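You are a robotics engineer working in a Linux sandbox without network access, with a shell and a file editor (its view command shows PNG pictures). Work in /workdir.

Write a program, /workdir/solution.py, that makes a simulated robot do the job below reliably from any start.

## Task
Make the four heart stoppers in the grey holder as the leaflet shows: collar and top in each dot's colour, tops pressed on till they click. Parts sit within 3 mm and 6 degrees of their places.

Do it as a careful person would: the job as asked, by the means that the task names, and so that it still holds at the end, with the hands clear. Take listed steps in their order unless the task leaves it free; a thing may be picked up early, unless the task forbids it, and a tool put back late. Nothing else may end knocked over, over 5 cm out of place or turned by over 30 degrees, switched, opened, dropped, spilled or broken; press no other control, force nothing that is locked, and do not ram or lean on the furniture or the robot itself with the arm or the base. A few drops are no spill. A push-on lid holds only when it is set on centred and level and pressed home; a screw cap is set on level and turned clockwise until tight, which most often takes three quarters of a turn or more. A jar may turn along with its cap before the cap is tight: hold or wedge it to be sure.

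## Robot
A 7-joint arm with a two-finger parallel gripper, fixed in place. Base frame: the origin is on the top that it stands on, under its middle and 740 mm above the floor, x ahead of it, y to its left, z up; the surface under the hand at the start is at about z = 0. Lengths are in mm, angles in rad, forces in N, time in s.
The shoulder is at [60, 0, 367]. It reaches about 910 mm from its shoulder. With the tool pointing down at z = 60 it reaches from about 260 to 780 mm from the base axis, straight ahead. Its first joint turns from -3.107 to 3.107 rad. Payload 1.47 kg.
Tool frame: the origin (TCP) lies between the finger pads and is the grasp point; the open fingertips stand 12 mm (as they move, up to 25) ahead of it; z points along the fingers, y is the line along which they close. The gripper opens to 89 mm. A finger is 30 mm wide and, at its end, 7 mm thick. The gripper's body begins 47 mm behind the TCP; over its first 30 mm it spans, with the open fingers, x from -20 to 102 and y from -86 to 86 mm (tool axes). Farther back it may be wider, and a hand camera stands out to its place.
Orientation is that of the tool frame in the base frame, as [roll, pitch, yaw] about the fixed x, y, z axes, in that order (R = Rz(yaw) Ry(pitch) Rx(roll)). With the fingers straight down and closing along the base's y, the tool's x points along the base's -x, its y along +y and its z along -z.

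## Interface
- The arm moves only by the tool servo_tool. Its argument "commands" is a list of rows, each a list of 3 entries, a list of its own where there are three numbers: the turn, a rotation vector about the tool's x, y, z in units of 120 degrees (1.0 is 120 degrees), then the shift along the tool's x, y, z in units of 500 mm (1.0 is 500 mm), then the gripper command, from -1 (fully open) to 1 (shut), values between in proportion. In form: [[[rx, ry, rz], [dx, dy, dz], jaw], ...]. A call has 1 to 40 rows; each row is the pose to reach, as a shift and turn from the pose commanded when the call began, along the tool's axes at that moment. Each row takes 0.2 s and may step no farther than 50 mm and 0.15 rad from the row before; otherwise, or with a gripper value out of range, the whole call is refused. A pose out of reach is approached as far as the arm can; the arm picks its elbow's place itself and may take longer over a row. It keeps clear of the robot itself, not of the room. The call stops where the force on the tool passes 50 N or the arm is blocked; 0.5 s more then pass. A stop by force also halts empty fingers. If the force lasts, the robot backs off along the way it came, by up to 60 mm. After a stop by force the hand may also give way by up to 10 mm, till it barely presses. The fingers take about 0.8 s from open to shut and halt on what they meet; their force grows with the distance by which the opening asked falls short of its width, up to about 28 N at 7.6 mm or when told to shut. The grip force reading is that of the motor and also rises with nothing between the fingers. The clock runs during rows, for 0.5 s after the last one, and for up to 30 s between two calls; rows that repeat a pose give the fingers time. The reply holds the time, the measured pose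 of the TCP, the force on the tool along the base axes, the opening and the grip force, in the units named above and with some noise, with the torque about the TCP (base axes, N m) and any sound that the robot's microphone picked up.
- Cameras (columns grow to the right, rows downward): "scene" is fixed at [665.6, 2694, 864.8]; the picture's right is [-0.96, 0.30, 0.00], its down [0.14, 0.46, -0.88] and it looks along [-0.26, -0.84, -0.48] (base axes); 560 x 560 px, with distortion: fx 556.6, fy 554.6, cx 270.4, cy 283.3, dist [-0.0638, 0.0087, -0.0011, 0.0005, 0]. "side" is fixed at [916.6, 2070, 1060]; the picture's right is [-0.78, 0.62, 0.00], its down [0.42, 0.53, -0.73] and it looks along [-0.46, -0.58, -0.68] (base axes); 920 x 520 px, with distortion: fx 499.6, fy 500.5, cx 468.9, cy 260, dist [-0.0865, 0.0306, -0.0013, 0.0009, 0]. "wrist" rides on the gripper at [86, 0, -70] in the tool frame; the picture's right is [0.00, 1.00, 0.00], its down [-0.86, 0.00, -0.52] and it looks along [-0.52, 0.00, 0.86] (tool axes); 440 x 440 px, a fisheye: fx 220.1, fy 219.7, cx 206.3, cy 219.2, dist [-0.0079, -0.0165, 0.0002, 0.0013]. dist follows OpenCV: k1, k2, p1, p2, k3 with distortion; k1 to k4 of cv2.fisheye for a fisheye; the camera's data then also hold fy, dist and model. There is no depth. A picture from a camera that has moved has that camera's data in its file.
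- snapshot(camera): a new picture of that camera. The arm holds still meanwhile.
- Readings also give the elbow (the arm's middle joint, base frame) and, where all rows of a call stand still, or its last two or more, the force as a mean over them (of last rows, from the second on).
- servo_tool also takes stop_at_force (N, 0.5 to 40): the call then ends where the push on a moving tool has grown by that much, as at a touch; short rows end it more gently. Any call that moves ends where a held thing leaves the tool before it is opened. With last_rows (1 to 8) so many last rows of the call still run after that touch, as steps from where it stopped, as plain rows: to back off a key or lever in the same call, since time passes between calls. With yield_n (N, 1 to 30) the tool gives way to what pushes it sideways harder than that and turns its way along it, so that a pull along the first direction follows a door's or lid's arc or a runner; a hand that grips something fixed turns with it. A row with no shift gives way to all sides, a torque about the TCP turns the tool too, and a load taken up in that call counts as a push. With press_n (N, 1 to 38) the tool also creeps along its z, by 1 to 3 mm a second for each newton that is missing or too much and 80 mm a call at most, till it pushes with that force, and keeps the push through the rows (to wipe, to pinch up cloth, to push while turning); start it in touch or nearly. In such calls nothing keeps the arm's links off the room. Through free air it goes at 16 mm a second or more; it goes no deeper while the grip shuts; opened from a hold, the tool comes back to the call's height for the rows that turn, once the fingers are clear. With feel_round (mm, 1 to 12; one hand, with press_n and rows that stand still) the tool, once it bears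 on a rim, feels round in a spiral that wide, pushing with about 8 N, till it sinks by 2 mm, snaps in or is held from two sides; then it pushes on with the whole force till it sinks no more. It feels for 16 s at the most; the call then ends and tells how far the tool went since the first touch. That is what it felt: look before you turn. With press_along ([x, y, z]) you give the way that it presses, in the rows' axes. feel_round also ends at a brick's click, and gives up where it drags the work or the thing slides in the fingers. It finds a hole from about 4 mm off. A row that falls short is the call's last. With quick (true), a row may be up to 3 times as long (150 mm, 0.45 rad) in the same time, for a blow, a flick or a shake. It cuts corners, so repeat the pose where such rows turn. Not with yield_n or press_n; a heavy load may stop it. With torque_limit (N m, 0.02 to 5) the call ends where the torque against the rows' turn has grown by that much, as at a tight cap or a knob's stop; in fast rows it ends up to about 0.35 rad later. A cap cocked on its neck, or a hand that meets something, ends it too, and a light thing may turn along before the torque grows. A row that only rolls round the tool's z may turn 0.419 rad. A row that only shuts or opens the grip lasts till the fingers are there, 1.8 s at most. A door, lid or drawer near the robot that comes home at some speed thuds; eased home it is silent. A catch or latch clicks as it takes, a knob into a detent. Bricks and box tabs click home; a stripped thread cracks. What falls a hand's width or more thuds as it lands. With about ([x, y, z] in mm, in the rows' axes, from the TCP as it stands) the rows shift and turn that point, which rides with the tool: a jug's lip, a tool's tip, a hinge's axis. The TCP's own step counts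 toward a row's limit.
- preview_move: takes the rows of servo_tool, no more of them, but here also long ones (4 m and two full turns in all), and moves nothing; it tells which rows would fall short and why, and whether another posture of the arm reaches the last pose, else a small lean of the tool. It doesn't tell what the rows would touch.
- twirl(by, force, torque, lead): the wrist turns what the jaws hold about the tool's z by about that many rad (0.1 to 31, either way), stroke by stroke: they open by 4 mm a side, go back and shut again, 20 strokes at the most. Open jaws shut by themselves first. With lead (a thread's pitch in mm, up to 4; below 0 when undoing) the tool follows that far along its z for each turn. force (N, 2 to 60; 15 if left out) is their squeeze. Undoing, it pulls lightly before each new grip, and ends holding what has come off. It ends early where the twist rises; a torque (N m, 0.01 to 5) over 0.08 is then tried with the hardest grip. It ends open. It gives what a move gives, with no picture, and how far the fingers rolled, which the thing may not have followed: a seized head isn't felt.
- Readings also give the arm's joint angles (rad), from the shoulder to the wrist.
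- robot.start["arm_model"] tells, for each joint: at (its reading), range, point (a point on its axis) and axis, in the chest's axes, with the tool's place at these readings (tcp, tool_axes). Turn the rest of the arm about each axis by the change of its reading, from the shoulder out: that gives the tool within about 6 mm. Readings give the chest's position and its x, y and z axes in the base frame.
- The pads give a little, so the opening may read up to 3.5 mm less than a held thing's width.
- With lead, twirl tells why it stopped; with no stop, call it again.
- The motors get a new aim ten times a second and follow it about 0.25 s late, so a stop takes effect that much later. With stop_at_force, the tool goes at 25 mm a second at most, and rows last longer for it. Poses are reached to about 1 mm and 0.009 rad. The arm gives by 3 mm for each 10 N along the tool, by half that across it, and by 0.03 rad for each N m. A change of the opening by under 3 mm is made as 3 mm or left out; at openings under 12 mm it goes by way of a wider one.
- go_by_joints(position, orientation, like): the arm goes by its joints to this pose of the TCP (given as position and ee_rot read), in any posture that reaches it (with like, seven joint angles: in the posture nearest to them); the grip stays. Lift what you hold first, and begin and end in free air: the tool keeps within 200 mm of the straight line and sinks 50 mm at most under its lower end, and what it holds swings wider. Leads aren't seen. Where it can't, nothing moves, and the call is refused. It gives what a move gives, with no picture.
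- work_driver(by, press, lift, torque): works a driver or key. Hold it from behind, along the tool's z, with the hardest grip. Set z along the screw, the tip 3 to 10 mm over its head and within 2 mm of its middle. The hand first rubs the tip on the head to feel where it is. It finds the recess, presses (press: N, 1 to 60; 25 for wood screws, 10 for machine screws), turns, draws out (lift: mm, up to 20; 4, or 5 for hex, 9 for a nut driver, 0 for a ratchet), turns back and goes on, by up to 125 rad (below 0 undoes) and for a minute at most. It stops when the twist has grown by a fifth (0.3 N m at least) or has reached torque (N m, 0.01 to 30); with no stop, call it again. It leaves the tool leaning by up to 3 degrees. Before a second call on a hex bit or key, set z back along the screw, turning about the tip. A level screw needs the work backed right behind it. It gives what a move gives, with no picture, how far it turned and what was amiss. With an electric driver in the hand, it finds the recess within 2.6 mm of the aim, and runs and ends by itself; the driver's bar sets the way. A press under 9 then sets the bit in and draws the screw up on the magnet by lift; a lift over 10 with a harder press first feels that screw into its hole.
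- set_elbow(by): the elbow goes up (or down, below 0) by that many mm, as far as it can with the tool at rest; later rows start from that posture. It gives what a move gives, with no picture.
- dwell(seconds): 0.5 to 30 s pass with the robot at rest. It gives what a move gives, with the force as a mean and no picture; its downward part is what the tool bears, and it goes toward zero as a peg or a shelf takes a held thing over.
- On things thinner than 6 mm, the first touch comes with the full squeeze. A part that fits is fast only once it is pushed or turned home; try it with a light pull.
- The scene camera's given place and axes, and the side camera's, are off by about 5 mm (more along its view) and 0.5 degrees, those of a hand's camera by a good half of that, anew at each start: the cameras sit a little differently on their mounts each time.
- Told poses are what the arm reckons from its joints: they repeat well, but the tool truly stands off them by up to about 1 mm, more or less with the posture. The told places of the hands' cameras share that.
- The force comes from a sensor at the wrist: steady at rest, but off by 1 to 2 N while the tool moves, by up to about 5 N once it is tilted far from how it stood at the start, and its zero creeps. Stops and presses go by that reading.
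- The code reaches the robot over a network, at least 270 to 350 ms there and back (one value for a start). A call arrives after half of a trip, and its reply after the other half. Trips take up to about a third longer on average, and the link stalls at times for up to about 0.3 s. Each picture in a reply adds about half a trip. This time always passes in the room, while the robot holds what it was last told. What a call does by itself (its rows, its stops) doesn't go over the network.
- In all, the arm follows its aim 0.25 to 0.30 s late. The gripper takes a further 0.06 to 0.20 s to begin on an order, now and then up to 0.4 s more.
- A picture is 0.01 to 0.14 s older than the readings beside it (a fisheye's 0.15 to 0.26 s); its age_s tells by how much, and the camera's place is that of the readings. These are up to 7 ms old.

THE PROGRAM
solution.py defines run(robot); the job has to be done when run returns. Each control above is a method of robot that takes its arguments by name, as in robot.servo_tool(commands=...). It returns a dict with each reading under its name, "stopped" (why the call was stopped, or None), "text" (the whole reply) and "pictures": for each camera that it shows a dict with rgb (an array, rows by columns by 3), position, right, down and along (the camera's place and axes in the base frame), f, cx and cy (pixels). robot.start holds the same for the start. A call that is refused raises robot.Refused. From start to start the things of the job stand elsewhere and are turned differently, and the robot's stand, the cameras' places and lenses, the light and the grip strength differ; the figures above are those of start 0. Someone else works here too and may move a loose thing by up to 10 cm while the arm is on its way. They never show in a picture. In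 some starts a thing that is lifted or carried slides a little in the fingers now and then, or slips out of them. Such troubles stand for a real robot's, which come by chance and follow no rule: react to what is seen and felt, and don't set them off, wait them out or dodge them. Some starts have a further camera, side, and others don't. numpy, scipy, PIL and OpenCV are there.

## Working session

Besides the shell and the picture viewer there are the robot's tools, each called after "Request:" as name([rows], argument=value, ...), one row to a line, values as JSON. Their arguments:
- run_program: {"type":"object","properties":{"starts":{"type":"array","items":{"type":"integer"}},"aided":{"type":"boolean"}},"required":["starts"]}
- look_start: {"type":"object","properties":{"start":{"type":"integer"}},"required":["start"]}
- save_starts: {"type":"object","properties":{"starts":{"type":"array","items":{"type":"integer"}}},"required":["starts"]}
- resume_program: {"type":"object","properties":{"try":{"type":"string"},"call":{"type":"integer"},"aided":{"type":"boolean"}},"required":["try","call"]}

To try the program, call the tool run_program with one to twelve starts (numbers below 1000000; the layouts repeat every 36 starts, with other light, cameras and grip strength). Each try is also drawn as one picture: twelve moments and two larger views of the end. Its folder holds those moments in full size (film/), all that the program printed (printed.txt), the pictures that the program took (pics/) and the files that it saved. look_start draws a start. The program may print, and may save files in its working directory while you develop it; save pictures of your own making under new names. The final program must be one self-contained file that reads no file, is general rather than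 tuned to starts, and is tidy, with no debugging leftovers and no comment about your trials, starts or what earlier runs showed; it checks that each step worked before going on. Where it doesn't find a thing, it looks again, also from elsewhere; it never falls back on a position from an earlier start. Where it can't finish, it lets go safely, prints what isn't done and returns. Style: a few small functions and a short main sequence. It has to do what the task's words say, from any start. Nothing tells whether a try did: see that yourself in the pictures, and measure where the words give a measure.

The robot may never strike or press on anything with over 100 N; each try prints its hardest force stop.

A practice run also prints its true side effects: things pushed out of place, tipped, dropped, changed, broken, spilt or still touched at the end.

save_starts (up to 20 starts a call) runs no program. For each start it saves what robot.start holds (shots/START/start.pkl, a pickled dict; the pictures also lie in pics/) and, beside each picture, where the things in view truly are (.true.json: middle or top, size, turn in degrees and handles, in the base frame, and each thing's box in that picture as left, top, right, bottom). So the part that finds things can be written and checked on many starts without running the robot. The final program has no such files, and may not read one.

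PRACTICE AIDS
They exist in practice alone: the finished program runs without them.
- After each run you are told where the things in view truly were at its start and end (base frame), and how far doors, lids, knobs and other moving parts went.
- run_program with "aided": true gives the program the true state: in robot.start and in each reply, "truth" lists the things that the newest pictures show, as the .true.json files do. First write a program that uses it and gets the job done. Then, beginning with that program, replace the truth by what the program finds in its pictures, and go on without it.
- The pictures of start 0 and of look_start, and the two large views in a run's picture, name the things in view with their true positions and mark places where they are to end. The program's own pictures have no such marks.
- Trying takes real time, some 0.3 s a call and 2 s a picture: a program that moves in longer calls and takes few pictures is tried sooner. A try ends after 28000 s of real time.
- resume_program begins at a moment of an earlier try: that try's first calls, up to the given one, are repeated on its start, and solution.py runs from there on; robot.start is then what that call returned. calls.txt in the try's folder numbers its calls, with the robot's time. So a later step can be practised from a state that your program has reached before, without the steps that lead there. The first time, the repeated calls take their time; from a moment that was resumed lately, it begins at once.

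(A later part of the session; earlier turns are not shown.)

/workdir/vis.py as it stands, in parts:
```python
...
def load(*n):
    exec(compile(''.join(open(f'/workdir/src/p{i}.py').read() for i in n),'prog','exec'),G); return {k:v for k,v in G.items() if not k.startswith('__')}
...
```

```bash
cd /workdir && grep -v "sits stopper\|sits.*collar\|find collar\|find block\|find board\|find leaflet\|find holder" runs/024_start7/log.txt | awk '/PICK .* top/{f=1} f' | cut -c1-215 | head -170
```

```text
[544s p72] PICK yellow top [ 541.3 -166.6   10.6] cost 4.2 width 48/66 tilt 33 [-0.1  0.4  0.1  2.3 -1.2  0.6 -0.9]
[558s p73]   refit yellow top [ 541.1 -165.1   10.6] lean 93 sure 0.77/269 ERR [0.1 0.9 0.6] tilt 93 dyaw 1 by [-0.2  1.5  0. ]
[558s p73]   refit yellow top [ 541.3 -166.3   10.6] lean 93 sure 0.88/992 ERR [ 0.3 -0.3  0.6] tilt 93 dyaw 1 by [ 0.2 -1.2  0. ]
[558s p73]   refit holder [ 458.  -281.5   20. ] lean 0 sure 0.21/480 ERR [ 2.  -0.5  0. ] tilt 0 dyaw 0 by [ 1.4 -0.7  0. ]
[562s p74]   refit yellow top [ 541.5 -165.9   10.6] lean 93 sure 0.74/323 ERR [0.5 0.1 0.6] tilt 93 dyaw 1 by [0.2 0.4 0. ]
[562s p74]   refit yellow top [ 541.4 -166.2   10.6] lean 93 sure 0.83/1109 ERR [ 0.4 -0.2  0.6] tilt 93 dyaw 1 by [-0.1 -0.3  0. ]
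[562s p74]   refit holder [ 456.7 -283.2   20. ] lean 0 sure 0.18/345 ERR [ 0.7 -2.2  0. ] tilt 0 dyaw -1 by [ 0.1 -2.4  0. ]
[572s p74]     servo_tool call 208 [535.7, -142.9, 61.4] F [-0.3, 0.8, 0.6] gap 16.5 stopped in row 5: the held thing left the tool; the commanded pose is  []
[572s p74] SETBACK the yellow top left the fingers
[575s p74] SURVEY collar
[616s p85]   refit holder [ 456.1 -280.9   20. ] lean 0 sure 0.47/5266 ERR [0.1 0.1 0. ] tilt 0 dyaw 0 by [-0.4  0.   0. ]
[633s p90]   find top red ['[  92.7 -369.3   11.4] l91 0.87']
[633s p90]   find top yellow ['[ 542.1 -168.6    9.5] l93 0.95']
[681s p94]   find top teal ['[ 196.4 -252.3   40.5] l0 0.64']
[681s p94]   find top purple ['[ 121.5 -432.5   10.3] l93 0.95']
[681s p94] survey done: spots 109 clutter [[996, -324], [996, -220], [928, 116], [928, 392], [996, 436], [948, 216], [488, 344], [760, 184]] mount [-0.2  0.6 -2.8] ('red', 'yellow', 'teal', 'purple')
[702s p96]   find top red ['[  92.3 -368.9    9.8] l93 0.85']
[702s p96]   study red top [  92.3 -369.1   10. ] lean 93 sure 0.87/543 ERR [ 0.3 -0.1 -0. ] tilt 93 dyaw 1
[702s p96] PICK red top [  92.3 -369.1   10. ] cost 5.6 width 48/66 tilt 23 [-1.6  0.1 -0.   2.7 -2.4 -0.  -0.7]
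[720s p97]   refit red top [  91.9 -369.3   10. ] lean 93 sure 0.91/264 ERR [-0.1 -0.3 -0. ] tilt 93 dyaw 1 by [-0.4 -0.3  0. ]
[720s p97]   refit red top [  92.2 -369.    10. ] lean 93 sure 0.93/1055 ERR [ 0.2 -0.  -0. ] tilt 93 dyaw 1 by [0.3 0.3 0. ]
[724s p98]   refit red top [  92.  -369.3   10. ] lean 93 sure 0.85/329 ERR [-0.  -0.3 -0. ] tilt 93 dyaw 0 by [-0.2 -0.2  0. ]
[724s p98]   refit red top [  92.1 -369.1   10. ] lean 93 sure 0.92/1041 ERR [ 0.1 -0.1 -0. ] tilt 93 dyaw 1 by [0.1 0.1 0. ]
[734s p98]     servo_tool call 271 [94.5, -329.3, 110.9] F [0.3, 0.9, 0.3] gap 22.5 stopped in row 10: the held thing left the tool; the commanded pose is []
[734s p98] SETBACK the red top left the fingers
[737s p98] SURVEY collar
[778s p109]   refit holder [ 456. -281.   20.] lean 0 sure 0.48/5264 ERR [ 0. -0.  0.] tilt 0 dyaw 0 by [-0.3  0.1  0. ]
[798s p116]   find top red ['[ 135.4 -388.3   11.1] l89 0.84']
[798s p116]   find top yellow ['[ 542.2 -168.5    9.3] l93 0.96']
[846s p120]   find top teal ['[ 196.1 -252.6   40.5] l0 0.67']
[846s p120]   find top purple ['[ 122.4 -435.    10.3] l92 0.88']
[846s p120] survey done: spots 115 clutter [[996, -332], [996, -228], [996, 436], [996, 280], [808, 472], [944, 172], [-48, 256], [900, 284]] mount [-0.2  0.6 -2.8] ('red', 'yellow', 'teal', 'purple')
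[869s p122]   find top red ['[ 134.8 -387.8   10.3] l92 0.94']
[869s p122]   study red top [ 134.8 -387.9   10.2] lean 92 sure 0.84/660 ERR [ 0.8 -0.9  0.2] tilt 93 dyaw -1
[869s p122] PICK red top [ 134.8 -387.9   10.2] cost 5.0 width 48/66 tilt 32 [-1.1  0.1  0.   2.6 -1.2  0.6 -0.7]
[885s p123]   refit red top [ 134.8 -387.5   10.2] lean 92 sure 0.75/265 ERR [ 0.8 -0.5  0.2] tilt 93 dyaw -2 by [0.  0.4 0. ]
[885s p123]   refit red top [ 135.  -387.2   10.2] lean 92 sure 0.91/906 ERR [ 1.  -0.2  0.2] tilt 93 dyaw 0 by [ 0.2  0.3 -0. ]
[889s p124]   refit red top [ 134.4 -387.2   10.2] lean 92 sure 0.67/325 ERR [ 0.4 -0.2  0.2] tilt 93 dyaw -1 by [-0.6 -0.   0. ]
[889s p124]   refit red top [ 134.9 -387.1   10.2] lean 92 sure 0.87/1102 ERR [ 0.9 -0.1  0.2] tilt 93 dyaw 0 by [0.4 0.1 0. ]
[900s p124]   gap 47.7
[907s p124] SET DOWN [532. -32.   0.] lean 0 tool tilt 60
[917s p125]     servo_tool call 343 [541.5, -49.5, 38.8] F [1.2, 1.7, -0.9] gap 47.7 stopped in row 19: t []
[922s p126]   refit red top [532.8 -33.7  24.5] lean 0 sure 0.68/223 ERR [ 1.8  0.3 -0.5] tilt 0 dyaw -1 by [ 1.2 -1.3  0. ]
[922s p126]   refit red top [532.5 -33.9  24.5] lean 0 sure 0.68/223 ERR [ 1.5  0.1 -0.5] tilt 0 dyaw -1 by [-0.3 -0.2  0. ]
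[931s p128]   find top purple ['[ 121.9 -434.5    9.8] l93 0.89']
[931s p128]   study purple top [ 121.9 -434.3    9.8] lean 92 sure 0.88/820 ERR [ 0.9 -0.3 -0.2] tilt 93 dyaw 0
[931s p128] PICK purple top [ 121.9 -434.3    9.8] cost 4.7 width 48/66 tilt 12 [-1.4  0.4  0.1  2.2 -0.3  0.7 -0.6]
[945s p129]   refit purple top [ 121.8 -434.5    9.8] lean 92 sure 0.80/275 ERR [ 0.8 -0.5 -0.2] tilt 93 dyaw -1 by [-0.2 -0.2  0. ]
[945s p129]   refit purple top [ 121.9 -434.4    9.8] lean 92 sure 0.90/812 ERR [ 0.9 -0.4 -0.2] tilt 93 dyaw 0 by [0.1 0.1 0. ]
[949s p130]   refit purple top [ 121.6 -433.9    9.8] lean 92 sure 0.81/333 ERR [ 0.6  0.1 -0.2] tilt 93 dyaw -0 by [-0.3  0.5  0. ]
[949s p130]   refit purple top [ 121.8 -434.3    9.8] lean 92 sure 0.90/1146 ERR [ 0.8 -0.3 -0.2] tilt 93 dyaw -0 by [ 0.3 -0.4  0. ]
[959s p130]     servo_tool call 359 [142.7, -441.8, 90.3] F [0.8, 1.0, -0.4] gap 22.8 stopped in row 8: the held thing left the tool; the commanded pose is  []
[959s p130] SETBACK the purple top left the fingers
[962s p130] SURVEY collar
[999s p141]   refit holder [ 456.  -280.9   20. ] lean 0 sure 0.48/5281 ERR [0.  0.1 0. ] tilt 0 dyaw 0 by [-0.1 -0.1  0. ]
[1022s p148]   find top red ['[531.7 -33.1  24.5] l0 0.92']
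[1022s p148]   find top yellow ['[ 541.8 -168.8    9.8] l93 0.96']
[1069s p152]   find top teal ['[ 196.9 -252.1   40.5] l0 0.58']
[1069s p152]   find top purple ['[ 127.6 -426.6   17.8] l74 0.75']
[1069s p152] survey done: spots 113 clutter [[996, -328], [996, -216], [-252, -316], [940, 304], [908, 388], [912, 120], [784, 396], [760, 180]] mount [-0.2  0.6 -2.8] ('red', 'yellow', 'teal', 'purple')
[1098s p154]   find top purple ['[ 127.3 -425.9   19.2] l68 0.63']
[1098s p154]   study purple top [ 127.2 -425.5   19.2] lean 69 sure 0.75/892 ERR [ 1.2 -0.5  0.2] tilt 69 dyaw 87
[1098s p154] PICK purple top [ 127.2 -425.5   19.2] cost 3.6 width 48/66 tilt 29 [-1.2  0.2  0.1  2.5 -1.1  0.6 -0.7]
[1118s p155]   refit purple top [ 126.1 -435.1   19.2] lean 69 sure 0.27/242 ERR [  0.1 -10.1   0.2] tilt 69 dyaw 63 by [-1.1 -9.6  0. ]
[1118s p155] SETBACK the purple top is no longer where it was
[1122s p155] SURVEY collar
[1159s p166]   refit holder [ 456.1 -281.1   20. ] lean 0 sure 0.48/5265 ERR [ 0.1 -0.1  0. ] tilt 0 dyaw 0 by [ 0.1 -0.3  0. ]
[1173s p171]   find top red ['[531.7 -34.1  24.5] l0 0.86']
[1173s p171]   find top yellow ['[ 542.1 -168.6    9.3] l93 0.96']
[1223s p175]   find top teal ['[ 196.5 -252.4   40.5] l0 0.64']
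[1269s p179]   find top purple ['[ 126.7 -425.7   17.4] l74 0.53']
[1269s p179] survey done: spots 119 clutter [[996, -328], [996, -232], [928, 532], [916, 328], [996, 324], [956, 172], [688, 352], [472, 356]] mount [-0.2  0.6 -2.8] ('red', 'yellow', 'teal', 'purple')
[1292s p181]   find top purple ['[ 126.  -425.1   20.9] l65 0.55']
[1292s p181] SETBACK the purple top is no longer where it was
[1300s p181] SURVEY collar
[1338s p192]   refit holder [ 456.1 -281.    20. ] lean 0 sure 0.48/5272 ERR [ 0.1 -0.   0. ] tilt 0 dyaw 0 by [-0.3  0.   0. ]
[1360s p198]   find top red ['[531.8 -33.3  24.5] l0 0.94']
[1360s p198]   find top yellow ['[ 542.  -168.7    9.5] l93 0.97']
[1408s p202]   find top teal ['[ 196.5 -252.4   40.5] l0 0.65']
[1455s p206]   find top purple ['[ 126.6 -425.5   20. ] l67 0.71']
[1455s p206] survey done: spots 117 clutter [[996, -328], [996, -224], [996, 440], [920, 124], [912, 384], [-272, -388], [996, 304], [792, 408]] mount [-0.2  0.6 -2.8] ('red', 'yellow', 'teal', 'purple')
[1475s p208]   find top purple ['[ 127.6 -426.    18.1] l69 0.56']
[1475s p208]   study purple top [ 127.6 -425.8   18.6] lean 68 sure 0.71/981 ERR [ 1.6 -0.8 -0.4] tilt 69 dyaw -72
[1475s p208] PICK purple top [ 127.6 -425.8   18.6] cost 7.2 width 48/58 tilt 41 [-1.2  0.8  0.   1.5 -0.3  1.5 -1.9]
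[1488s p209]   refit purple top [ 128.4 -425.2   18.6] lean 68 sure 0.33/248 ERR [ 2.4 -0.2 -0.4] tilt 69 dyaw -69 by [0.8 0.6 0. ]
[1488s p209] SETBACK the purple top is no longer where it was
[1492s p209] SURVEY collar
[1532s p220]   refit holder [ 456.1 -281.    20. ] lean 0 sure 0.47/5266 ERR [0.1 0.  0. ] tilt 0 dyaw 0 by [-0.2  0.1  0. ]
[1550s p227]   find top red ['[532.2 -33.3  24.5] l0 0.88']
[1550s p227]   find top yellow ['[ 542.2 -168.4    9.5] l93 0.96']
[1594s p231]   find top teal ['[ 196.4 -252.5   40.5] l0 0.63']
[1639s p235]   find top purple []
[1639s p235] survey done: spots 107 clutter [[996, -336], [996, -228], [132, -420], [880, 504], [996, 296], [996, 464], [944, 176], [840, 312]] mount [-0.2  0.6 -2.8] ('red', 'yellow', 'teal', 'purple')
[1658s p237]   find top yellow ['[ 541.7 -168.8   10.5] l93 0.92']
[1658s p237]   study yellow top [ 541.5 -169.    10.1] lean 93 sure 0.96/929 ERR [-0.5 -0.   0.1] tilt 93 dyaw 2
[1658s p237] PICK yellow top [ 541.5 -169.    10.1] cost 4.6 width 48/66 tilt 43 [-0.   0.4  0.   2.3 -1.4  0.7  2.5]
[1678s p238]   refit yellow top [ 541.6 -168.6   10.1] lean 93 sure 0.85/246 ERR [-0.4  0.4  0.1] tilt 93 dyaw -1 by [0.  0.4 0. ]
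[1678s p238]   refit yellow top [ 541.5 -169.1   10.1] lean 93 sure 0.79/841 ERR [-0.5 -0.1  0.1] tilt 93 dyaw 1 by [-0.1 -0.5  0. ]
[1682s p239]   refit yellow top [ 541.6 -168.    10.1] lean 93 sure 1.00/255 ERR [-0.4  1.   0.1] tilt 93 dyaw 0 by [0.1 1.1 0. ]
[1682s p239]   refit yellow top [ 541.5 -168.5   10.1] lean 93 sure 0.90/952 ERR [-0.5  0.5  0.1] tilt 93 dyaw 1 by [-0.1 -0.5  0. ]
[1693s p239]   gap 47.7
[1700s p239] SET DOWN [ 372. -128.    0.] lean 0 tool tilt 50
[1709s p240]     servo_tool call 639 [389.4, -138.2, 45.0] F [1.1, 1.8, 0.1] gap 47.7 stopped in row 19: t []
[1714s p241]   refit yellow top [ 373.4 -129.1   24.5] lean 0 sure 0.80/368 ERR [ 1.4 -0.1 -0.5] tilt 0 dyaw 0 by [ 1.3 -0.8  0. ]
[1714s p241]   refit yellow top [ 373.4 -129.1   24.5] lean 0 sure 0.80/368 ERR [ 1.4 -0.1 -0.5] tilt 0 dyaw 0 by [-0.  0.  0.]
[1714s p241] PICK red collar [ 411.6 -435.3    6. ] cost 1.1 width 30/48 tilt 0 [-0.9  0.6  0.   1.9 -0.   0.7 -0.4]
[1721s p242]   refit red collar [ 411.3 -435.1    6. ] lean 0 sure 0.93/152 ERR [ 1.3 -0.1  0. ] tilt 0 dyaw -18 by [-0.3  0.2  0. ]
[1724s p243]   refit red collar [ 411.1 -434.9    6. ] lean 0 sure 0.78/187 ERR [1.1 0.1 0. ] tilt 0 dyaw -18 by [-0.2  0.2  0. ]
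[1735s p243]   gap 29.1
[1737s p243] PUT IN 0 [ 548.9 -290.    54. ] tool tilt 0
[1737s p244]   load red collar [ 548.1 -290.4  154.5] lean 0 sure 1.14/436 ERR [-0.9 -0.4 -1.5] tilt 0 dyaw -17 by [ 0.  -0.   0.8]
[1737s p244]   refit holder [ 456.4 -281.4   20. ] lean 0 sure 0.46/588 ERR [ 0.4 -0.4  0. ] tilt 0 dyaw 0 by [ 0.3 -0.4  0. ]
[1740s p245]   load red collar [ 549.3 -290.3  119.2] lean 0 sure 1.14/436 ERR [0.3 0.7 0.2] tilt 0 dyaw -17 by [-0.   0.  -1.1]
[1740s p245]   refit holder [ 456.2 -281.1   20. ] lean 0 sure 0.45/564 ERR [ 0.2 -0.1  0. ] tilt 0 dyaw 0 by [-0.3  0.2  0. ]
[1750s p245]     servo_tool call 657 [549.9, -290.1, 80.1] F [-0.1, 0.6, 0.8] gap 29.1 stopped in row 31: t []
[1750s p245]   threaded 0.2 [ 0.6 -0.1]
[1755s p246]   refit red collar [ 549.5 -290.2   60. ] lean 0 sure 0.93/147 ERR [0.5 0.8 0. ] tilt 0 dyaw -47 by [ 0.6 -0.1  0. ]
[1755s p246] PICK yellow collar [ 761.4 -216.3    6. ] cost 1.7 width 30/48 tilt 10 [-0.3  1.1  0.   1.  -0.2  0.9 -2.2]
[1761s p247]   refit yellow collar [ 760.  -216.9    6. ] lean 0 sure 0.97/150 ERR [0.  0.1 0. ] tilt 0 dyaw -66 by [-1.3 -0.6  0. ]
[1765s p248]   refit yellow collar [ 760.2 -217.     6. ] lean 0 sure 0.97/183 ERR [ 0.2 -0.   0. ] tilt 0 dyaw -66 by [ 0.1 -0.1  0. ]
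[1775s p248]   gap 29.7
[1778s p248] PUT IN 1 [ 487.  -288.1   54. ] tool tilt 10
[1778s p249]   load yellow collar [ 486.3 -288.6  153.8] lean 0 sure 1.03/333 ERR [-0.7  0.4 -1.2] tilt 0 dyaw -67 by [0.2 0.  1. ]
[1778s p249]   refit holder [ 456.6 -281.1   20. ] lean 0 sure 0.41/1070 ERR [ 0.6 -0.1  0. ] tilt 0 dyaw 0 by [0.4 0.  0. ]
[1782s p250]   load yellow collar [ 487.5 -288.   118. ] lean 0 sure 1.03/333 ERR [ 0.5  0.  -1. ] tilt 0 dyaw -67 by [-0. -0. -0.]
[1782s p250]   refit holder [ 456.2 -281.    20. ] lean 0 sure 0.40/1176 ERR [ 0.2 -0.   0. ] tilt 0 dyaw 0 by [-0.4  0.1  0. ]
[1791s p250]     servo_tool call 674 [488.6, -287.7, 82.7] F [0.5, 0.8, 0.6] gap 29.7 stopped in row 31: t []
[1791s p250]   threaded -1.0 [0.4 0. ]
[1796s p251]   refit yellow collar [ 487.6 -287.5   60. ] lean 0 sure 0.94/152 ERR [0.6 0.5 0. ] tilt 0 dyaw 38 by [0.6 0.5 0. ]
[1796s p251] PICK teal collar [ 627.1 -122.9    6. ] cost 1.0 width 30/48 tilt 0 [-0.2  0.6  0.   1.8 -0.   0.7 -0.5]
[1802s p252]   refit teal collar [ 625.8 -124.     6. ] lean 0 sure 0.89/151 ERR [-0.2  0.   0. ] tilt 0 dyaw 80 by [-1.3 -1.   0. ]
[1806s p253]   refit teal collar [ 625.7 -123.7    6. ] lean 0 sure 0.90/186 ERR [-0.3  0.3  0. ] tilt 0 dyaw 80 by [-0.1  0.3  0. ]
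[1816s p253]   gap 30.0
[1819s p253] PUT IN 2 [ 425. -286.   54.] tool tilt 0
[1819s p254]   load teal collar [ 426.2 -285.9  154.5] lean 0 sure 1.01/363 ERR [ 0.2  0.1 -0.5] tilt 0 dyaw 80 by [-0.  -0.   0.1]
[1819s p254]   refit holder [ 455.8 -281.4   20. ] lean 0 sure 0.40/1187 ERR [-0.2 -0.4  0. ] tilt 0 dyaw 0 by [-0.4 -0.4  0. ]
[1823s p255]   load teal collar [ 425.  -286.3  118. ] lean 0 sure 1.01/363 ERR [ 0.   0.7 -0. ] tilt 0 dyaw 80 by [-0.  -0.   0.1]
[1823s p255]   refit holder [ 455.5 -281.4   20. ] lean 0 sure 0.37/1299 ERR [-0.5 -0.4  0. ] tilt 0 dyaw 0 by [-0.3 -0.   0. ]
[1833s p255]     servo_tool call 691 [424.6, -286.8, 80.2] F [0.2, 0.5, 0.6] gap 30.0 stopped in row 31: t []
[1833s p255]   threaded -0.2 [ 0.3 -0.4]
[1838s p256]   refit teal collar [ 425.1 -287.3   60. ] lean 0 sure 0.86/152 ERR [ 0.1 -0.3  0. ] tilt 0 dyaw -55 by [ 0.8 -0.8  0. ]
[1838s p256] PICK purple collar [ 694.2 -261.9    6. ] cost 1.2 width 30/48 tilt 0 [-0.4  1.  -0.   1.1  0.   1.   0.1]
[1844s p257]   refit purple collar [ 693.2 -262.     6. ] lean 0 sure 0.89/151 ERR [0.2 1.  0. ] tilt 0 dyaw 39 by [-1.  -0.2  0. ]
[1848s p258]   refit purple collar [ 693.  -262.2    6. ] lean 0 sure 0.85/187 ERR [-0.   0.8  0. ] tilt 0 dyaw 39 by [-0.2 -0.2  0. ]
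[1859s p258]   gap 29.7
[1863s p258] PUT IN 3 [ 362.3 -284.7   54. ] tool tilt 0
[1863s p259]   load purple collar [ 362.3 -285.   155.2] lean 0 sure 1.07/366 ERR [ 0.3 -0.   0.2] tilt 0 dyaw 39 by [ 0.   0.  -0.1]
[1863s p259]   refit holder [ 456.  -280.7   20. ] lean 0 sure 0.43/1253 ERR [-0.   0.3  0. ] tilt 0 dyaw 0 by [0.5 0.8 0. ]
[1866s p260]   load purple collar [ 362.7 -283.8  117.5] lean 0 sure 1.07/366 ERR [-0.3  0.2 -0.5] tilt 0 dyaw 40 by [-0.  -0.   0.5]
[1866s p260]   refit holder [ 456.1 -280.8   20. ] lean 0 sure 0.40/1275 ERR [0.1 0.2 0. ] tilt 0 dyaw 0 by [ 0.1 -0.2  0. ]
[1876s p260]     servo_tool call 710 [363.2, -284.6, 80.3] F [0.5, 0.6, 0.6] gap 29.7 stopped in row 31: t []
[1876s p260]   threaded -0.3 [ 0.1 -0.5]
[1881s p261]   refit purple collar [ 363.6 -285.    60. ] lean 0 sure 0.78/152 ERR [ 0.6 -0.   0. ] tilt 0 dyaw 55 by [ 0.7 -1.1  0. ]
[1892s p263]   find top red ['[531.9 -33.   24.5] l0 0.97']
[1892s p263]   study red top [531.8 -33.   24.5] lean 0 sure 0.88/598 ERR [ 0.8  1.  -0.5] tilt 0 dyaw 2
[1892s p263] PICK red top [531.8 -33.   24.5] cost 0.9 width 18/36 tilt 0 [-0.1  0.3  0.   2.2 -0.   0.6 -0.6]
[1902s p264]   refit red top [530.9 -33.2  24.5] lean 0 sure 1.15/157 ERR [-0.1  0.8 -0.5] tilt 0 dyaw -0 by [-0.9 -0.2  0. ]
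[1902s p264]   refit red top [531.3 -33.   24.5] lean 0 sure 1.06/735 ERR [ 0.3  1.  -0.5] tilt 0 dyaw -0 by [0.4 0.3 0. ]
[1905s p265]   refit red top [531.5 -32.7  24.5] lean 0 sure 1.20/191 ERR [ 0.5  1.3 -0.5] tilt 0 dyaw 0 by [0.2 0.3 0. ]
[1905s p265]   refit red top [531.4 -32.8  24.5] lean 0 sure 1.18/777 ERR [ 0.4  1.2 -0.5] tilt 0 dyaw -0 by [-0.1 -0.1  0. ]
[1916s p265]     servo_tool call 729 [531.6, -33.0, 140.3] F [0.3, 0.5, 0.1] gap 0.0 stopped in row 12: the held thing left the tool; the commanded pose is []
[1916s p265] SETBACK the red top left the fingers
[1919s p265] SURVEY top
[1958s p276]   refit holder [ 456.  -280.9   20. ] lean 0 sure 0.47/5170 ERR [0.  0.1 0. ] tilt 0 dyaw 0 by [-0.4  0.   0. ]
[1958s p276]   sits red top 0 False red top [ 546.  -284.2   87.9] lean 0 sure 0.20/982 ERR [  -8.  -263.2   68.9] tilt 69 dyaw -36 by [-2.8  5.8 -2.6]
[1958s p276]   sits yellow top 1 False yellow top [ 481.3 -288.3   91.9] lean 0 sure 0.17/1114 ERR [ 109.3 -159.3   66.9] tilt 0 dyaw -62 by [-5.5 -0.3  1.4]
[1958s p276]   sits teal top 2 False teal top [ 428.7 -285.1   88. ] lean 0 sure 0.16/1039 ERR [232.7 -32.1  47. ] tilt 0 dyaw -17 by [ 3.8  0.8 -2.5]
[1958s p276]   sits purple top 3 False purple top [ 362.8 -286.    81.8] lean 0 sure 0.16/885 ERR [236.8 139.   62.8] tilt 69 dyaw -52 by [-0.1 -2.  -8.7]
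[2053s p285]   find top red ['[555.  -21.1  18.7] l69 0.78']
[2053s p285]   find top yellow ['[ 372.9 -129.3   24.5] l0 0.81']
```

```bash
cd /workdir && grep -v "sits stopper\|sits.*collar\|find collar\|find block\|find board\|find leaflet\|find holder\|survey done\|refit holder" runs/024_start7/log.txt | awk '/^\[2053s/{f=1} f' | cut -c1-200 | head -110; cat mont.py
```

```text
[2053s p285]   find top red ['[555.  -21.1  18.7] l69 0.78']
[2053s p285]   find top yellow ['[ 372.9 -129.3   24.5] l0 0.81']
[2102s p289]   find top teal ['[ 196.5 -252.6   40.5] l0 0.63']
[2139s p293]   find top purple ['[ 127.4 -425.9   19.1] l68 0.69']
[2160s p295]   find top purple ['[ 127.9 -426.2   18.1] l68 0.65']
[2160s p295] SETBACK the purple top is no longer where it was
[2170s p295] SURVEY top
[2206s p306]   sits red top 0 False red top [ 545.1 -285.4   85.3] lean 0 sure 0.21/981 ERR [  -8.9 -264.4   66.3] tilt 69 dyaw -20 by [-3.8  4.5 -5.2]
[2206s p306]   sits yellow top 1 False yellow top [ 485.  -283.6   86. ] lean 0 sure 0.20/1040 ERR [ 113.  -154.6   61. ] tilt 0 dyaw -48 by [-2.   4.3 -4.5]
[2206s p306]   sits teal top 2 False teal top [ 427.5 -282.7   84.2] lean 0 sure 0.17/1126 ERR [231.5 -29.7  43.2] tilt 0 dyaw -23 by [ 2.5  3.2 -6.3]
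[2206s p306]   sits purple top 3 False purple top [ 364.5 -287.3   87.9] lean 0 sure 0.14/883 ERR [238.5 137.7  68.9] tilt 69 dyaw -43 by [ 1.5 -3.4 -2.6]
[2295s p317]   find top red ['[555.5 -21.8  15.8] l75 0.60']
[2295s p317]   find top yellow ['[ 372.7 -130.    24.5] l0 0.82']
[2355s p321]   find top teal ['[ 196.2 -252.8   40.5] l0 0.69']
[2387s p325]   find top purple []
[2406s p327]   find top red ['[555.4 -21.7  15.7] l75 0.60']
[2406s p327]   study red top [554.7 -20.8  18.6] lean 68 sure 0.60/896 ERR [ 0.7  0.2 -0.4] tilt 69 dyaw 83
[2406s p327] PICK red top [554.7 -20.8  18.6] cost 3.1 width 48/66 tilt 41 [ 0.2  1.  -0.   1.2 -0.4  1.6  0.1]
[2421s p328]   refit red top [560.4 -27.9  18.6] lean 68 sure 0.27/255 ERR [ 6.4 -6.9 -0.4] tilt 69 dyaw 53 by [ 5.7 -7.   0. ]
[2421s p328] SETBACK the red top is no longer where it was
[2425s p328] SURVEY top
[2465s p339]   sits red top 0 False red top [ 545.7 -285.    85.4] lean 0 sure 0.21/966 ERR [  -8.3 -264.    66.4] tilt 69 dyaw -20 by [-3.2  4.9 -5.1]
[2465s p339]   sits yellow top 1 False yellow top [ 483.9 -288.8   90.3] lean 0 sure 0.14/1174 ERR [ 111.9 -159.8   65.3] tilt 0 dyaw -66 by [-3.  -0.8 -0.2]
[2465s p339]   sits teal top 2 False teal top [ 428.9 -284.6   86.6] lean 0 sure 0.17/1033 ERR [232.9 -31.6  45.6] tilt 0 dyaw -15 by [ 4.   1.4 -3.9]
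[2465s p339]   sits purple top 3 False purple top [ 367.9 -285.9   90.5] lean 0 sure 0.16/923 ERR [241.9 139.1  71.5] tilt 69 dyaw -26 by [ 4.9 -2.  -0. ]
[2487s p346]   find top red ['[554.6 -21.1  19.5] l66 0.83']
[2487s p346]   find top yellow ['[ 372.5 -130.3   24.5] l0 0.76']
[2526s p350]   find top teal ['[ 196.  -252.7   40.5] l0 0.71']
[2568s p354]   find top purple ['[ 127.1 -425.5   18.3] l70 0.80']
[2587s p356]   find top red ['[554.7 -21.1  18.6] l69 0.81']
[2587s p356]   study red top [554.8 -21.6  18.1] lean 72 sure 0.83/580 ERR [ 0.8 -0.6 -0.9] tilt 69 dyaw 70
[2587s p356] PICK red top [554.8 -21.6  18.1] cost 11.6 width 49/67 tilt 23 [ 0.5  0.3 -0.4  2.6  0.4 -0.1  0.9]
[2600s p357]   refit red top [555.3 -22.6  18.1] lean 72 sure 0.63/257 ERR [ 1.3 -1.6 -0.9] tilt 69 dyaw 67 by [ 0.5 -0.9  0. ]
[2600s p357]   refit red top [554.8 -21.8  18.1] lean 72 sure 0.87/686 ERR [ 0.8 -0.8 -0.9] tilt 69 dyaw 70 by [-0.5  0.8  0. ]
[2603s p358]   refit red top [554.  -21.5  18.1] lean 72 sure 0.76/320 ERR [ 0.  -0.5 -0.9] tilt 69 dyaw 71 by [-0.7  0.3  0. ]
[2603s p358]   refit red top [554.4 -21.6  18.1] lean 72 sure 0.86/1006 ERR [ 0.4 -0.6 -0.9] tilt 69 dyaw 71 by [ 0.4 -0.2  0. ]
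[2614s p358]   gap 49.2
[2620s p358] SET DOWN [450.7 -49.3  11.3] lean 93 tool tilt 30
[2627s p359]     servo_tool call 971 [471.4, -33.3, 44.8] F [1.2, 1.2, 1.0] gap 49.2 stopped in row 9: th []
[2632s p360]   refit red top [472.8 -41.5  10. ] lean 93 sure 0.29/342 ERR [-3.2  7.5  0. ] tilt 93 dyaw 6 by [ 4.7 -9.9  0. ]
[2632s p360] SETBACK the red top is no longer where it was
[2637s p360] SURVEY top
[2676s p371]   sits red top 0 False red top [ 545.3 -285.5   85.6] lean 0 sure 0.21/974 ERR [  69.3 -236.5   75.6] tilt 93 dyaw 72 by [-3.4  4.6 -4.9]
[2676s p371]   sits yellow top 1 False yellow top [ 486.1 -284.8   86.2] lean 0 sure 0.19/1069 ERR [ 114.1 -155.8   61.2] tilt 0 dyaw -57 by [-0.7  3.2 -4.3]
[2676s p371]   sits teal top 2 False teal top [ 429.6 -284.6   87.8] lean 0 sure 0.18/986 ERR [233.6 -31.6  46.8] tilt 0 dyaw -12 by [ 4.8  1.4 -2.7]
[2676s p371]   sits purple top 3 False purple top [ 365.3 -286.6   88. ] lean 0 sure 0.14/893 ERR [239.3 138.4  69. ] tilt 69 dyaw -45 by [ 2.5 -2.6 -2.5]
[2702s p378]   find top red ['[475.8 -48.3   9.6] l93 0.88']
[2702s p378]   find top yellow ['[ 372.7 -129.5   24.5] l0 0.81']
[2742s p382]   find top teal ['[ 196.5 -252.5   40.5] l0 0.62']
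[2777s p386]   find top purple []
[2797s p388]   find top red ['[476.3 -48.5   9.7] l93 1.01']
[2797s p388]   study red top [476.2 -48.5   9.7] lean 93 sure 0.88/889 ERR [ 0.2  0.5 -0.3] tilt 93 dyaw 1
[2797s p388] PICK red top [476.2 -48.5   9.7] cost 3.8 width 48/66 tilt 33 [ 0.   0.7  0.   1.6 -0.2  1.3 -0.3]
[2811s p389]   refit red top [476.3 -48.8   9.7] lean 93 sure 0.88/264 ERR [ 0.3  0.2 -0.3] tilt 93 dyaw -0 by [ 0.  -0.3  0. ]
[2811s p389]   refit red top [476.1 -48.4   9.7] lean 93 sure 1.00/879 ERR [ 0.1  0.6 -0.3] tilt 93 dyaw 1 by [-0.1  0.4  0. ]
[2814s p390]   refit red top [475.4 -47.9   9.7] lean 93 sure 0.86/324 ERR [-0.6  1.1 -0.3] tilt 93 dyaw 0 by [-0.8  0.5  0. ]
[2814s p390]   refit red top [475.9 -48.3   9.7] lean 93 sure 0.99/1022 ERR [-0.1  0.7 -0.3] tilt 93 dyaw 1 by [ 0.6 -0.4  0. ]
[2826s p390]   gap 47.7
[2831s p390] SET DOWN [628. -32.   0.] lean 0 tool tilt 60
[2841s p391]     servo_tool call 1057 [628.8, -52.0, 38.5] F [0.9, 0.9, 0.3] gap 47.7 stopped in row 20: t []
[2846s p392]   refit red top [627.5 -33.8  24.5] lean 0 sure 0.63/223 ERR [-0.5 -0.8 -0.5] tilt 0 dyaw 0 by [-1.3 -1.8  0. ]
[2846s p392]   refit red top [627.5 -33.8  24.5] lean 0 sure 0.63/223 ERR [-0.5 -0.8 -0.5] tilt 0 dyaw 0 by [0. 0. 0.]
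[2855s p394]   find top yellow ['[ 373.  -129.4   24.5] l0 0.85']
[2855s p394]   study yellow top [ 373.  -129.3   24.5] lean 0 sure 0.81/751 ERR [ 1.  -0.3 -0.5] tilt 0 dyaw 0
[2855s p394] PICK yellow top [ 373.  -129.3   24.5] cost 1.9 width 18/36 tilt 0 [-0.6 -0.   0.2  2.7  0.   0.5 -1.5]
[2862s p395]   refit yellow top [ 372.1 -129.9   24.5] lean 0 sure 0.80/154 ERR [ 0.1 -0.9 -0.5] tilt 0 dyaw -0 by [-1.  -0.5  0. ]
[2862s p395]   refit yellow top [ 372.5 -129.4   24.5] lean 0 sure 0.88/653 ERR [ 0.5 -0.4 -0.5] tilt 0 dyaw 0 by [0.4 0.5 0. ]
[2866s p396]   refit yellow top [ 372.2 -129.5   24.5] lean 0 sure 0.86/190 ERR [ 0.2 -0.5 -0.5] tilt 0 dyaw -0 by [-0.3 -0.1  0. ]
[2866s p396]   refit yellow top [ 372.4 -129.4   24.5] lean 0 sure 0.92/764 ERR [ 0.4 -0.4 -0.5] tilt 0 dyaw -0 by [0.1 0.  0. ]
[2876s p396]   gap 18.0
[2879s p396] PUT IN 1 [ 486.8 -288.    66. ] tool tilt 0
[2879s p397]   load yellow top [ 486.9 -287.9  185.4] lean 0 sure 0.81/751 ERR [-0.1  0.1 -0.6] tilt 0 dyaw 0 by [-0. -0.  0.]
[2882s p398]   load yellow top [ 487.1 -288.   135.4] lean 0 sure 0.81/751 ERR [ 0.1 -0.  -1.6] tilt 0 dyaw 0 by [-0.  -0.   0.6]
[2890s p398]     servo_tool call 1079 [487.0, -288.4, 112.9] F [0.8, 0.6, 1.5] gap 18.0 stopped in row 20: t []
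[2890s p398]   threaded 0.7 [ 0.4 -0.1]
[2894s p398]     servo_tool call 1080 [489.2, -289.0, 110.6] F [-4.1, 5.3, 21.2] gap 18.0  ['heard: snap']
[2900s p399]   refit yellow top [ 491.  -288.3   90.5] lean 0 sure 0.75/156 ERR [ 5.   0.7 -0.5] tilt 0 dyaw -1 by [4.3 0.1 0. ]
[2905s p401]   find top teal ['[ 196.6 -253.4   40.5] l0 0.67']
[2905s p401]   study teal top [ 196.6 -253.3   40.5] lean 0 sure 0.62/866 ERR [ 0.6 -0.3 -0.5] tilt 0 dyaw 2
[2905s p401] PICK teal top [ 196.6 -253.3   40.5] cost 2.7 width 18/36 tilt 20 [-1.  -0.1  0.2  2.7 -0.4  0.7 -0.8]
[2913s p402]   refit teal top [ 196.7 -252.2   40.5] lean 0 sure 0.76/229 ERR [ 0.7  0.8 -0.5] tilt 0 dyaw -2 by [0.2 1.2 0. ]
[2913s p402]   refit teal top [ 196.6 -252.7   40.5] lean 0 sure 0.78/716 ERR [ 0.6  0.3 -0.5] tilt 0 dyaw 0 by [-0.2 -0.6  0. ]
[2917s p403]   refit teal top [ 196.1 -252.3   40.5] lean 0 sure 0.94/230 ERR [ 0.1  0.7 -0.5] tilt 0 dyaw 0 by [-0.5  0.5  0. ]
[2917s p403]   refit teal top [ 196.6 -252.5   40.5] lean 0 sure 0.88/825 ERR [ 0.6  0.5 -0.5] tilt 0 dyaw 0 by [ 0.5 -0.2  0. ]
[2927s p403]   gap 18.0
[2929s p403] PUT IN 2 [ 424.7 -286.6   66. ] tool tilt 20
[2929s p404]   load teal top [ 424.9 -286.2  185.1] lean 0 sure 0.62/866 ERR [0.9 0.8 0.1] tilt 0 dyaw 0 by [0.  0.  0.1]
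[2933s p405]   load teal top [ 424.2 -286.2  136.1] lean 0 sure 0.62/866 ERR [ 0.2 -0.2 -0.9] tilt 0 dyaw 0 by [0.  0.  0.1]
[2940s p405]     servo_tool call 1103 [427.9, -285.5, 116.4] F [1.4, 0.9, 1.2] gap 18.0 stopped in row 18: t []
[2940s p405]   threaded 1.2 [0.1 0.1]
[2944s p405]     servo_tool call 1104 [429.4, -286.9, 113.4] F [-3.5, 5.1, 22.9] gap 18.0  ['heard: snap']
[2950s p406]   refit teal top [ 425.5 -285.3   90.5] lean 0 sure 0.64/187 ERR [ 1.5  0.7 -0.5] tilt 0 dyaw -0 by [0.3 0.2 0. ]
[2959s p408]   find top red ['[627.8 -33.5  24.5] l0 1.04']
[2959s p408]   study red top [627.8 -33.7  24.5] lean 0 sure 0.88/889 ERR [-0.2 -0.7 -0.5] tilt 0 dyaw -1
[2959s p408] PICK red top [627.8 -33.7  24.5] cost 0.6 width 18/36 tilt 0 [-0.1  0.6  0.   1.8 -0.   0.7 -0. ]
[2964s p409]   refit red top [627.  -33.   24.5] lean 0 sure 1.14/153 ERR [-1.   0.  -0.5] tilt 0 dyaw 0 by [-0.7  0.7  0. ]
[2964s p409]   refit red top [627.6 -33.1  24.5] lean 0 sure 1.13/583 ERR [-0.4 -0.1 -0.5] tilt 0 dyaw 1 by [ 0.5 -0.1 -0. ]
[2968s p410]   refit red top [627.4 -32.5  24.5] lean 0 sure 1.03/190 ERR [-0.6  0.5 -0.5] tilt 0 dyaw 1 by [-0.2  0.6  0. ]
[2968s p410]   refit red top [627.4 -32.7  24.5] lean 0 sure 1.15/777 ERR [-0.6  0.3 -0.5] tilt 0 dyaw 1 by [ 0.  -0.2  0. ]
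[2978s p410]   gap 18.0
[2980s p410] PUT IN 0 [ 549.1 -289.5   66. ] tool tilt 0
[2980s p411]   load red top [ 549.1 -290.4  185.1] lean 0 sure 0.88/889 ERR [ 0.1 -0.4  0.1] tilt 0 dyaw 0 by [ 0.  -0.   0.8]
[2984s p412]   load red top [ 548.9 -289.8  129.6] lean 0 sure 0.88/889 ERR [-0.1  1.2 -1.4] tilt 1 dyaw 0 by [ 0.  -0.   6.6]
[2991s p412]     servo_tool call 1128 [549.3, -290.0, 119.5] F [0.9, 0.6, 1.6] gap 18.0 stopped in row 20: t []
[2991s p412]   threaded 0.8 [0.3 0.2]
[2996s p412]     servo_tool call 1130 [550.0, -290.1, 117.9] F [2.3, 0.0, 3.1] gap 18.0  ['heard: snap']
[3001s p413]   refit red top [ 548.  -290.1   90.5] lean 0 sure 0.46/212 ERR [-0.   0.9 -0.5] tilt 0 dyaw 6 by [-0.9  0.1  0. ]
[3001s p413] PRESS red top
[3018s p414] SETBACK the red top does not click
[3021s p414] SURVEY top
import sys,glob
from PIL import Image,ImageDraw
def mont(files,out,cols=3,scale=1.0,crop=None,labels=None):
    ims=[Image.open(f).convert('RGB') for f in files]
    if crop: ims=[i.crop(crop) for i in ims]
    w,h=[int(v*scale) for v in ims[0].size]
    M=Image.new('RGB',(w*cols,h*((len(ims)+cols-1)//cols)))
    for k,(i,f) in enumerate(zip(ims,files)):
        i=i.resize((w,h),Image.BICUBIC); ImageDraw.Draw(i).text((3,3),(labels[k]+' ' if labels else '')+f.split('/')[-1][:24],fill=(0,255,255))
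        M.paste(i,(w*(k%cols),h*(k//cols)))
    M.save(out)
if __name__=='__main__':
    d=sys.argv[1]; cols=int(sys.argv[2]); sc=float(sys.argv[3]); fs=sorted(glob.glob(d+'/pics/*_wrist.png'),key=lambda f:int(f.split('/')[-1].split('_')[0]))
    mont([fs[int(n)] for n in sys.argv[4:]],'/workdir/v/m.png',cols,sc,labels=['p'+n for n in sys.argv[4:]])
```

```bash
cd /workdir && python - <<'E'
import pickle,numpy as np
P=pickle.load(open('runs/024_start7/path.pkl','rb'))
for p in P:
    if 1076<=p[0]<=1083 or 1125<=p[0]<=1146: print(p[0],p[1],p[2],p[3],p[5],p[6])
E
sed -n '1127,1142p' runs/024_start7/calls.txt | cut -c1-250; python mont.py runs/024_start7 3 1 153 154 155 412 413 414
```

```text
1076 servo_tool 2882.3 [487.1, -288.0, 157.1] [0.7, 0.5, 0.7] 18.0
1078 servo_tool 2885.1 [486.5, -288.3, 132.2] [0.8, 0.4, 0.9] 18.0
1079 servo_tool 2889.9 [487.0, -288.4, 112.9] [0.8, 0.6, 1.5] 18.0
1080 servo_tool 2893.5 [489.2, -289.0, 110.6] [-4.1, 5.3, 21.2] 18.0
1081 servo_tool 2894.8 [487.1, -288.2, 110.9] [2.9, 0.2, 0.5] 18.0
1082 servo_tool 2896.7 [486.7, -288.3, 110.7] [0.8, 0.3, 0.7] 30.0
1083 servo_tool 2900.0 [487.3, -288.2, 205.8] [0.4, 0.3, 0.9] 30.0
1125 servo_tool 2983.7 [549.0, -289.8, 157.8] [0.9, 0.6, 0.9] 18.0
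1127 servo_tool 2986.3 [549.3, -290.0, 138.7] [0.9, 0.5, 0.8] 18.0
1128 servo_tool 2991.2 [549.3, -290.0, 119.5] [0.9, 0.6, 1.6] 18.0
1129 servo_tool 2995.1 [551.8, -291.4, 118.6] [-3.1, 3.6, 19.9] 18.0
1130 servo_tool 2996.3 [550.0, -290.1, 117.9] [2.3, 0.0, 3.1] 18.0
1131 servo_tool 2998.0 [548.5, -289.7, 117.6] [1.0, 0.5, 1.0] 30.0
1132 servo_tool 3001.0 [548.5, -290.7, 212.6] [1.0, 0.6, 0.8] 30.0
1134 servo_tool 3003.5 [548.4, -290.7, 212.3] [0.9, 0.6, 0.8] 0.0
1135 go_by_joints 3004.6 [548.2, -290.0, 233.8] [0.9, 0.6, 1.0] 0.0
1137 servo_tool 3009.7 [548.6, -289.9, 149.0] [1.2, 0.6, 0.9] 0.0
1138 servo_tool 3016.0 [552.6, -292.9, 140.6] [-4.0, 3.7, 26.6] 0.0
1139 servo_tool 3018.2 [549.3, -289.9, 234.6] [1.1, 0.5, 0.9] 0.0
1140 servo_tool 3019.5 [549.3, -289.8, 234.3] [1.1, 0.5, 0.9] 0.0
1141 servo_tool 3020.9 [549.3, -289.8, 234.3] [1.1, 0.5, 0.9] 0.0
1142 go_by_joints 3024.3 [369.6, -184.1, 329.9] [1.1, 0.5, 0.9] 0.0
1144 go_by_joints 3027.2 [245.3, -308.5, 330.7] [1.0, 0.6, 0.8] 0.0
1145 go_by_joints 3028.8 [75.7, -359.4, 330.5] [1.1, 0.6, 0.9] 0.0
1127 2986.3 s servo_tool
1128 2991.2 s servo_tool
1129 2995.1 s servo_tool
1130 2996.3 s servo_tool
1131 2998.0 s servo_tool
1132 3001.0 s servo_tool
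1133 3001.4 s snapshot
1134 3003.5 s servo_tool
1135 3004.6 s go_by_joints
1136 3005.0 s snapshot
1137 3009.7 s servo_tool
1138 3016.0 s servo_tool
1139 3018.2 s servo_tool
1140 3019.5 s servo_tool
1141 3020.9 s servo_tool
1142 3024.3 s go_by_joints
```

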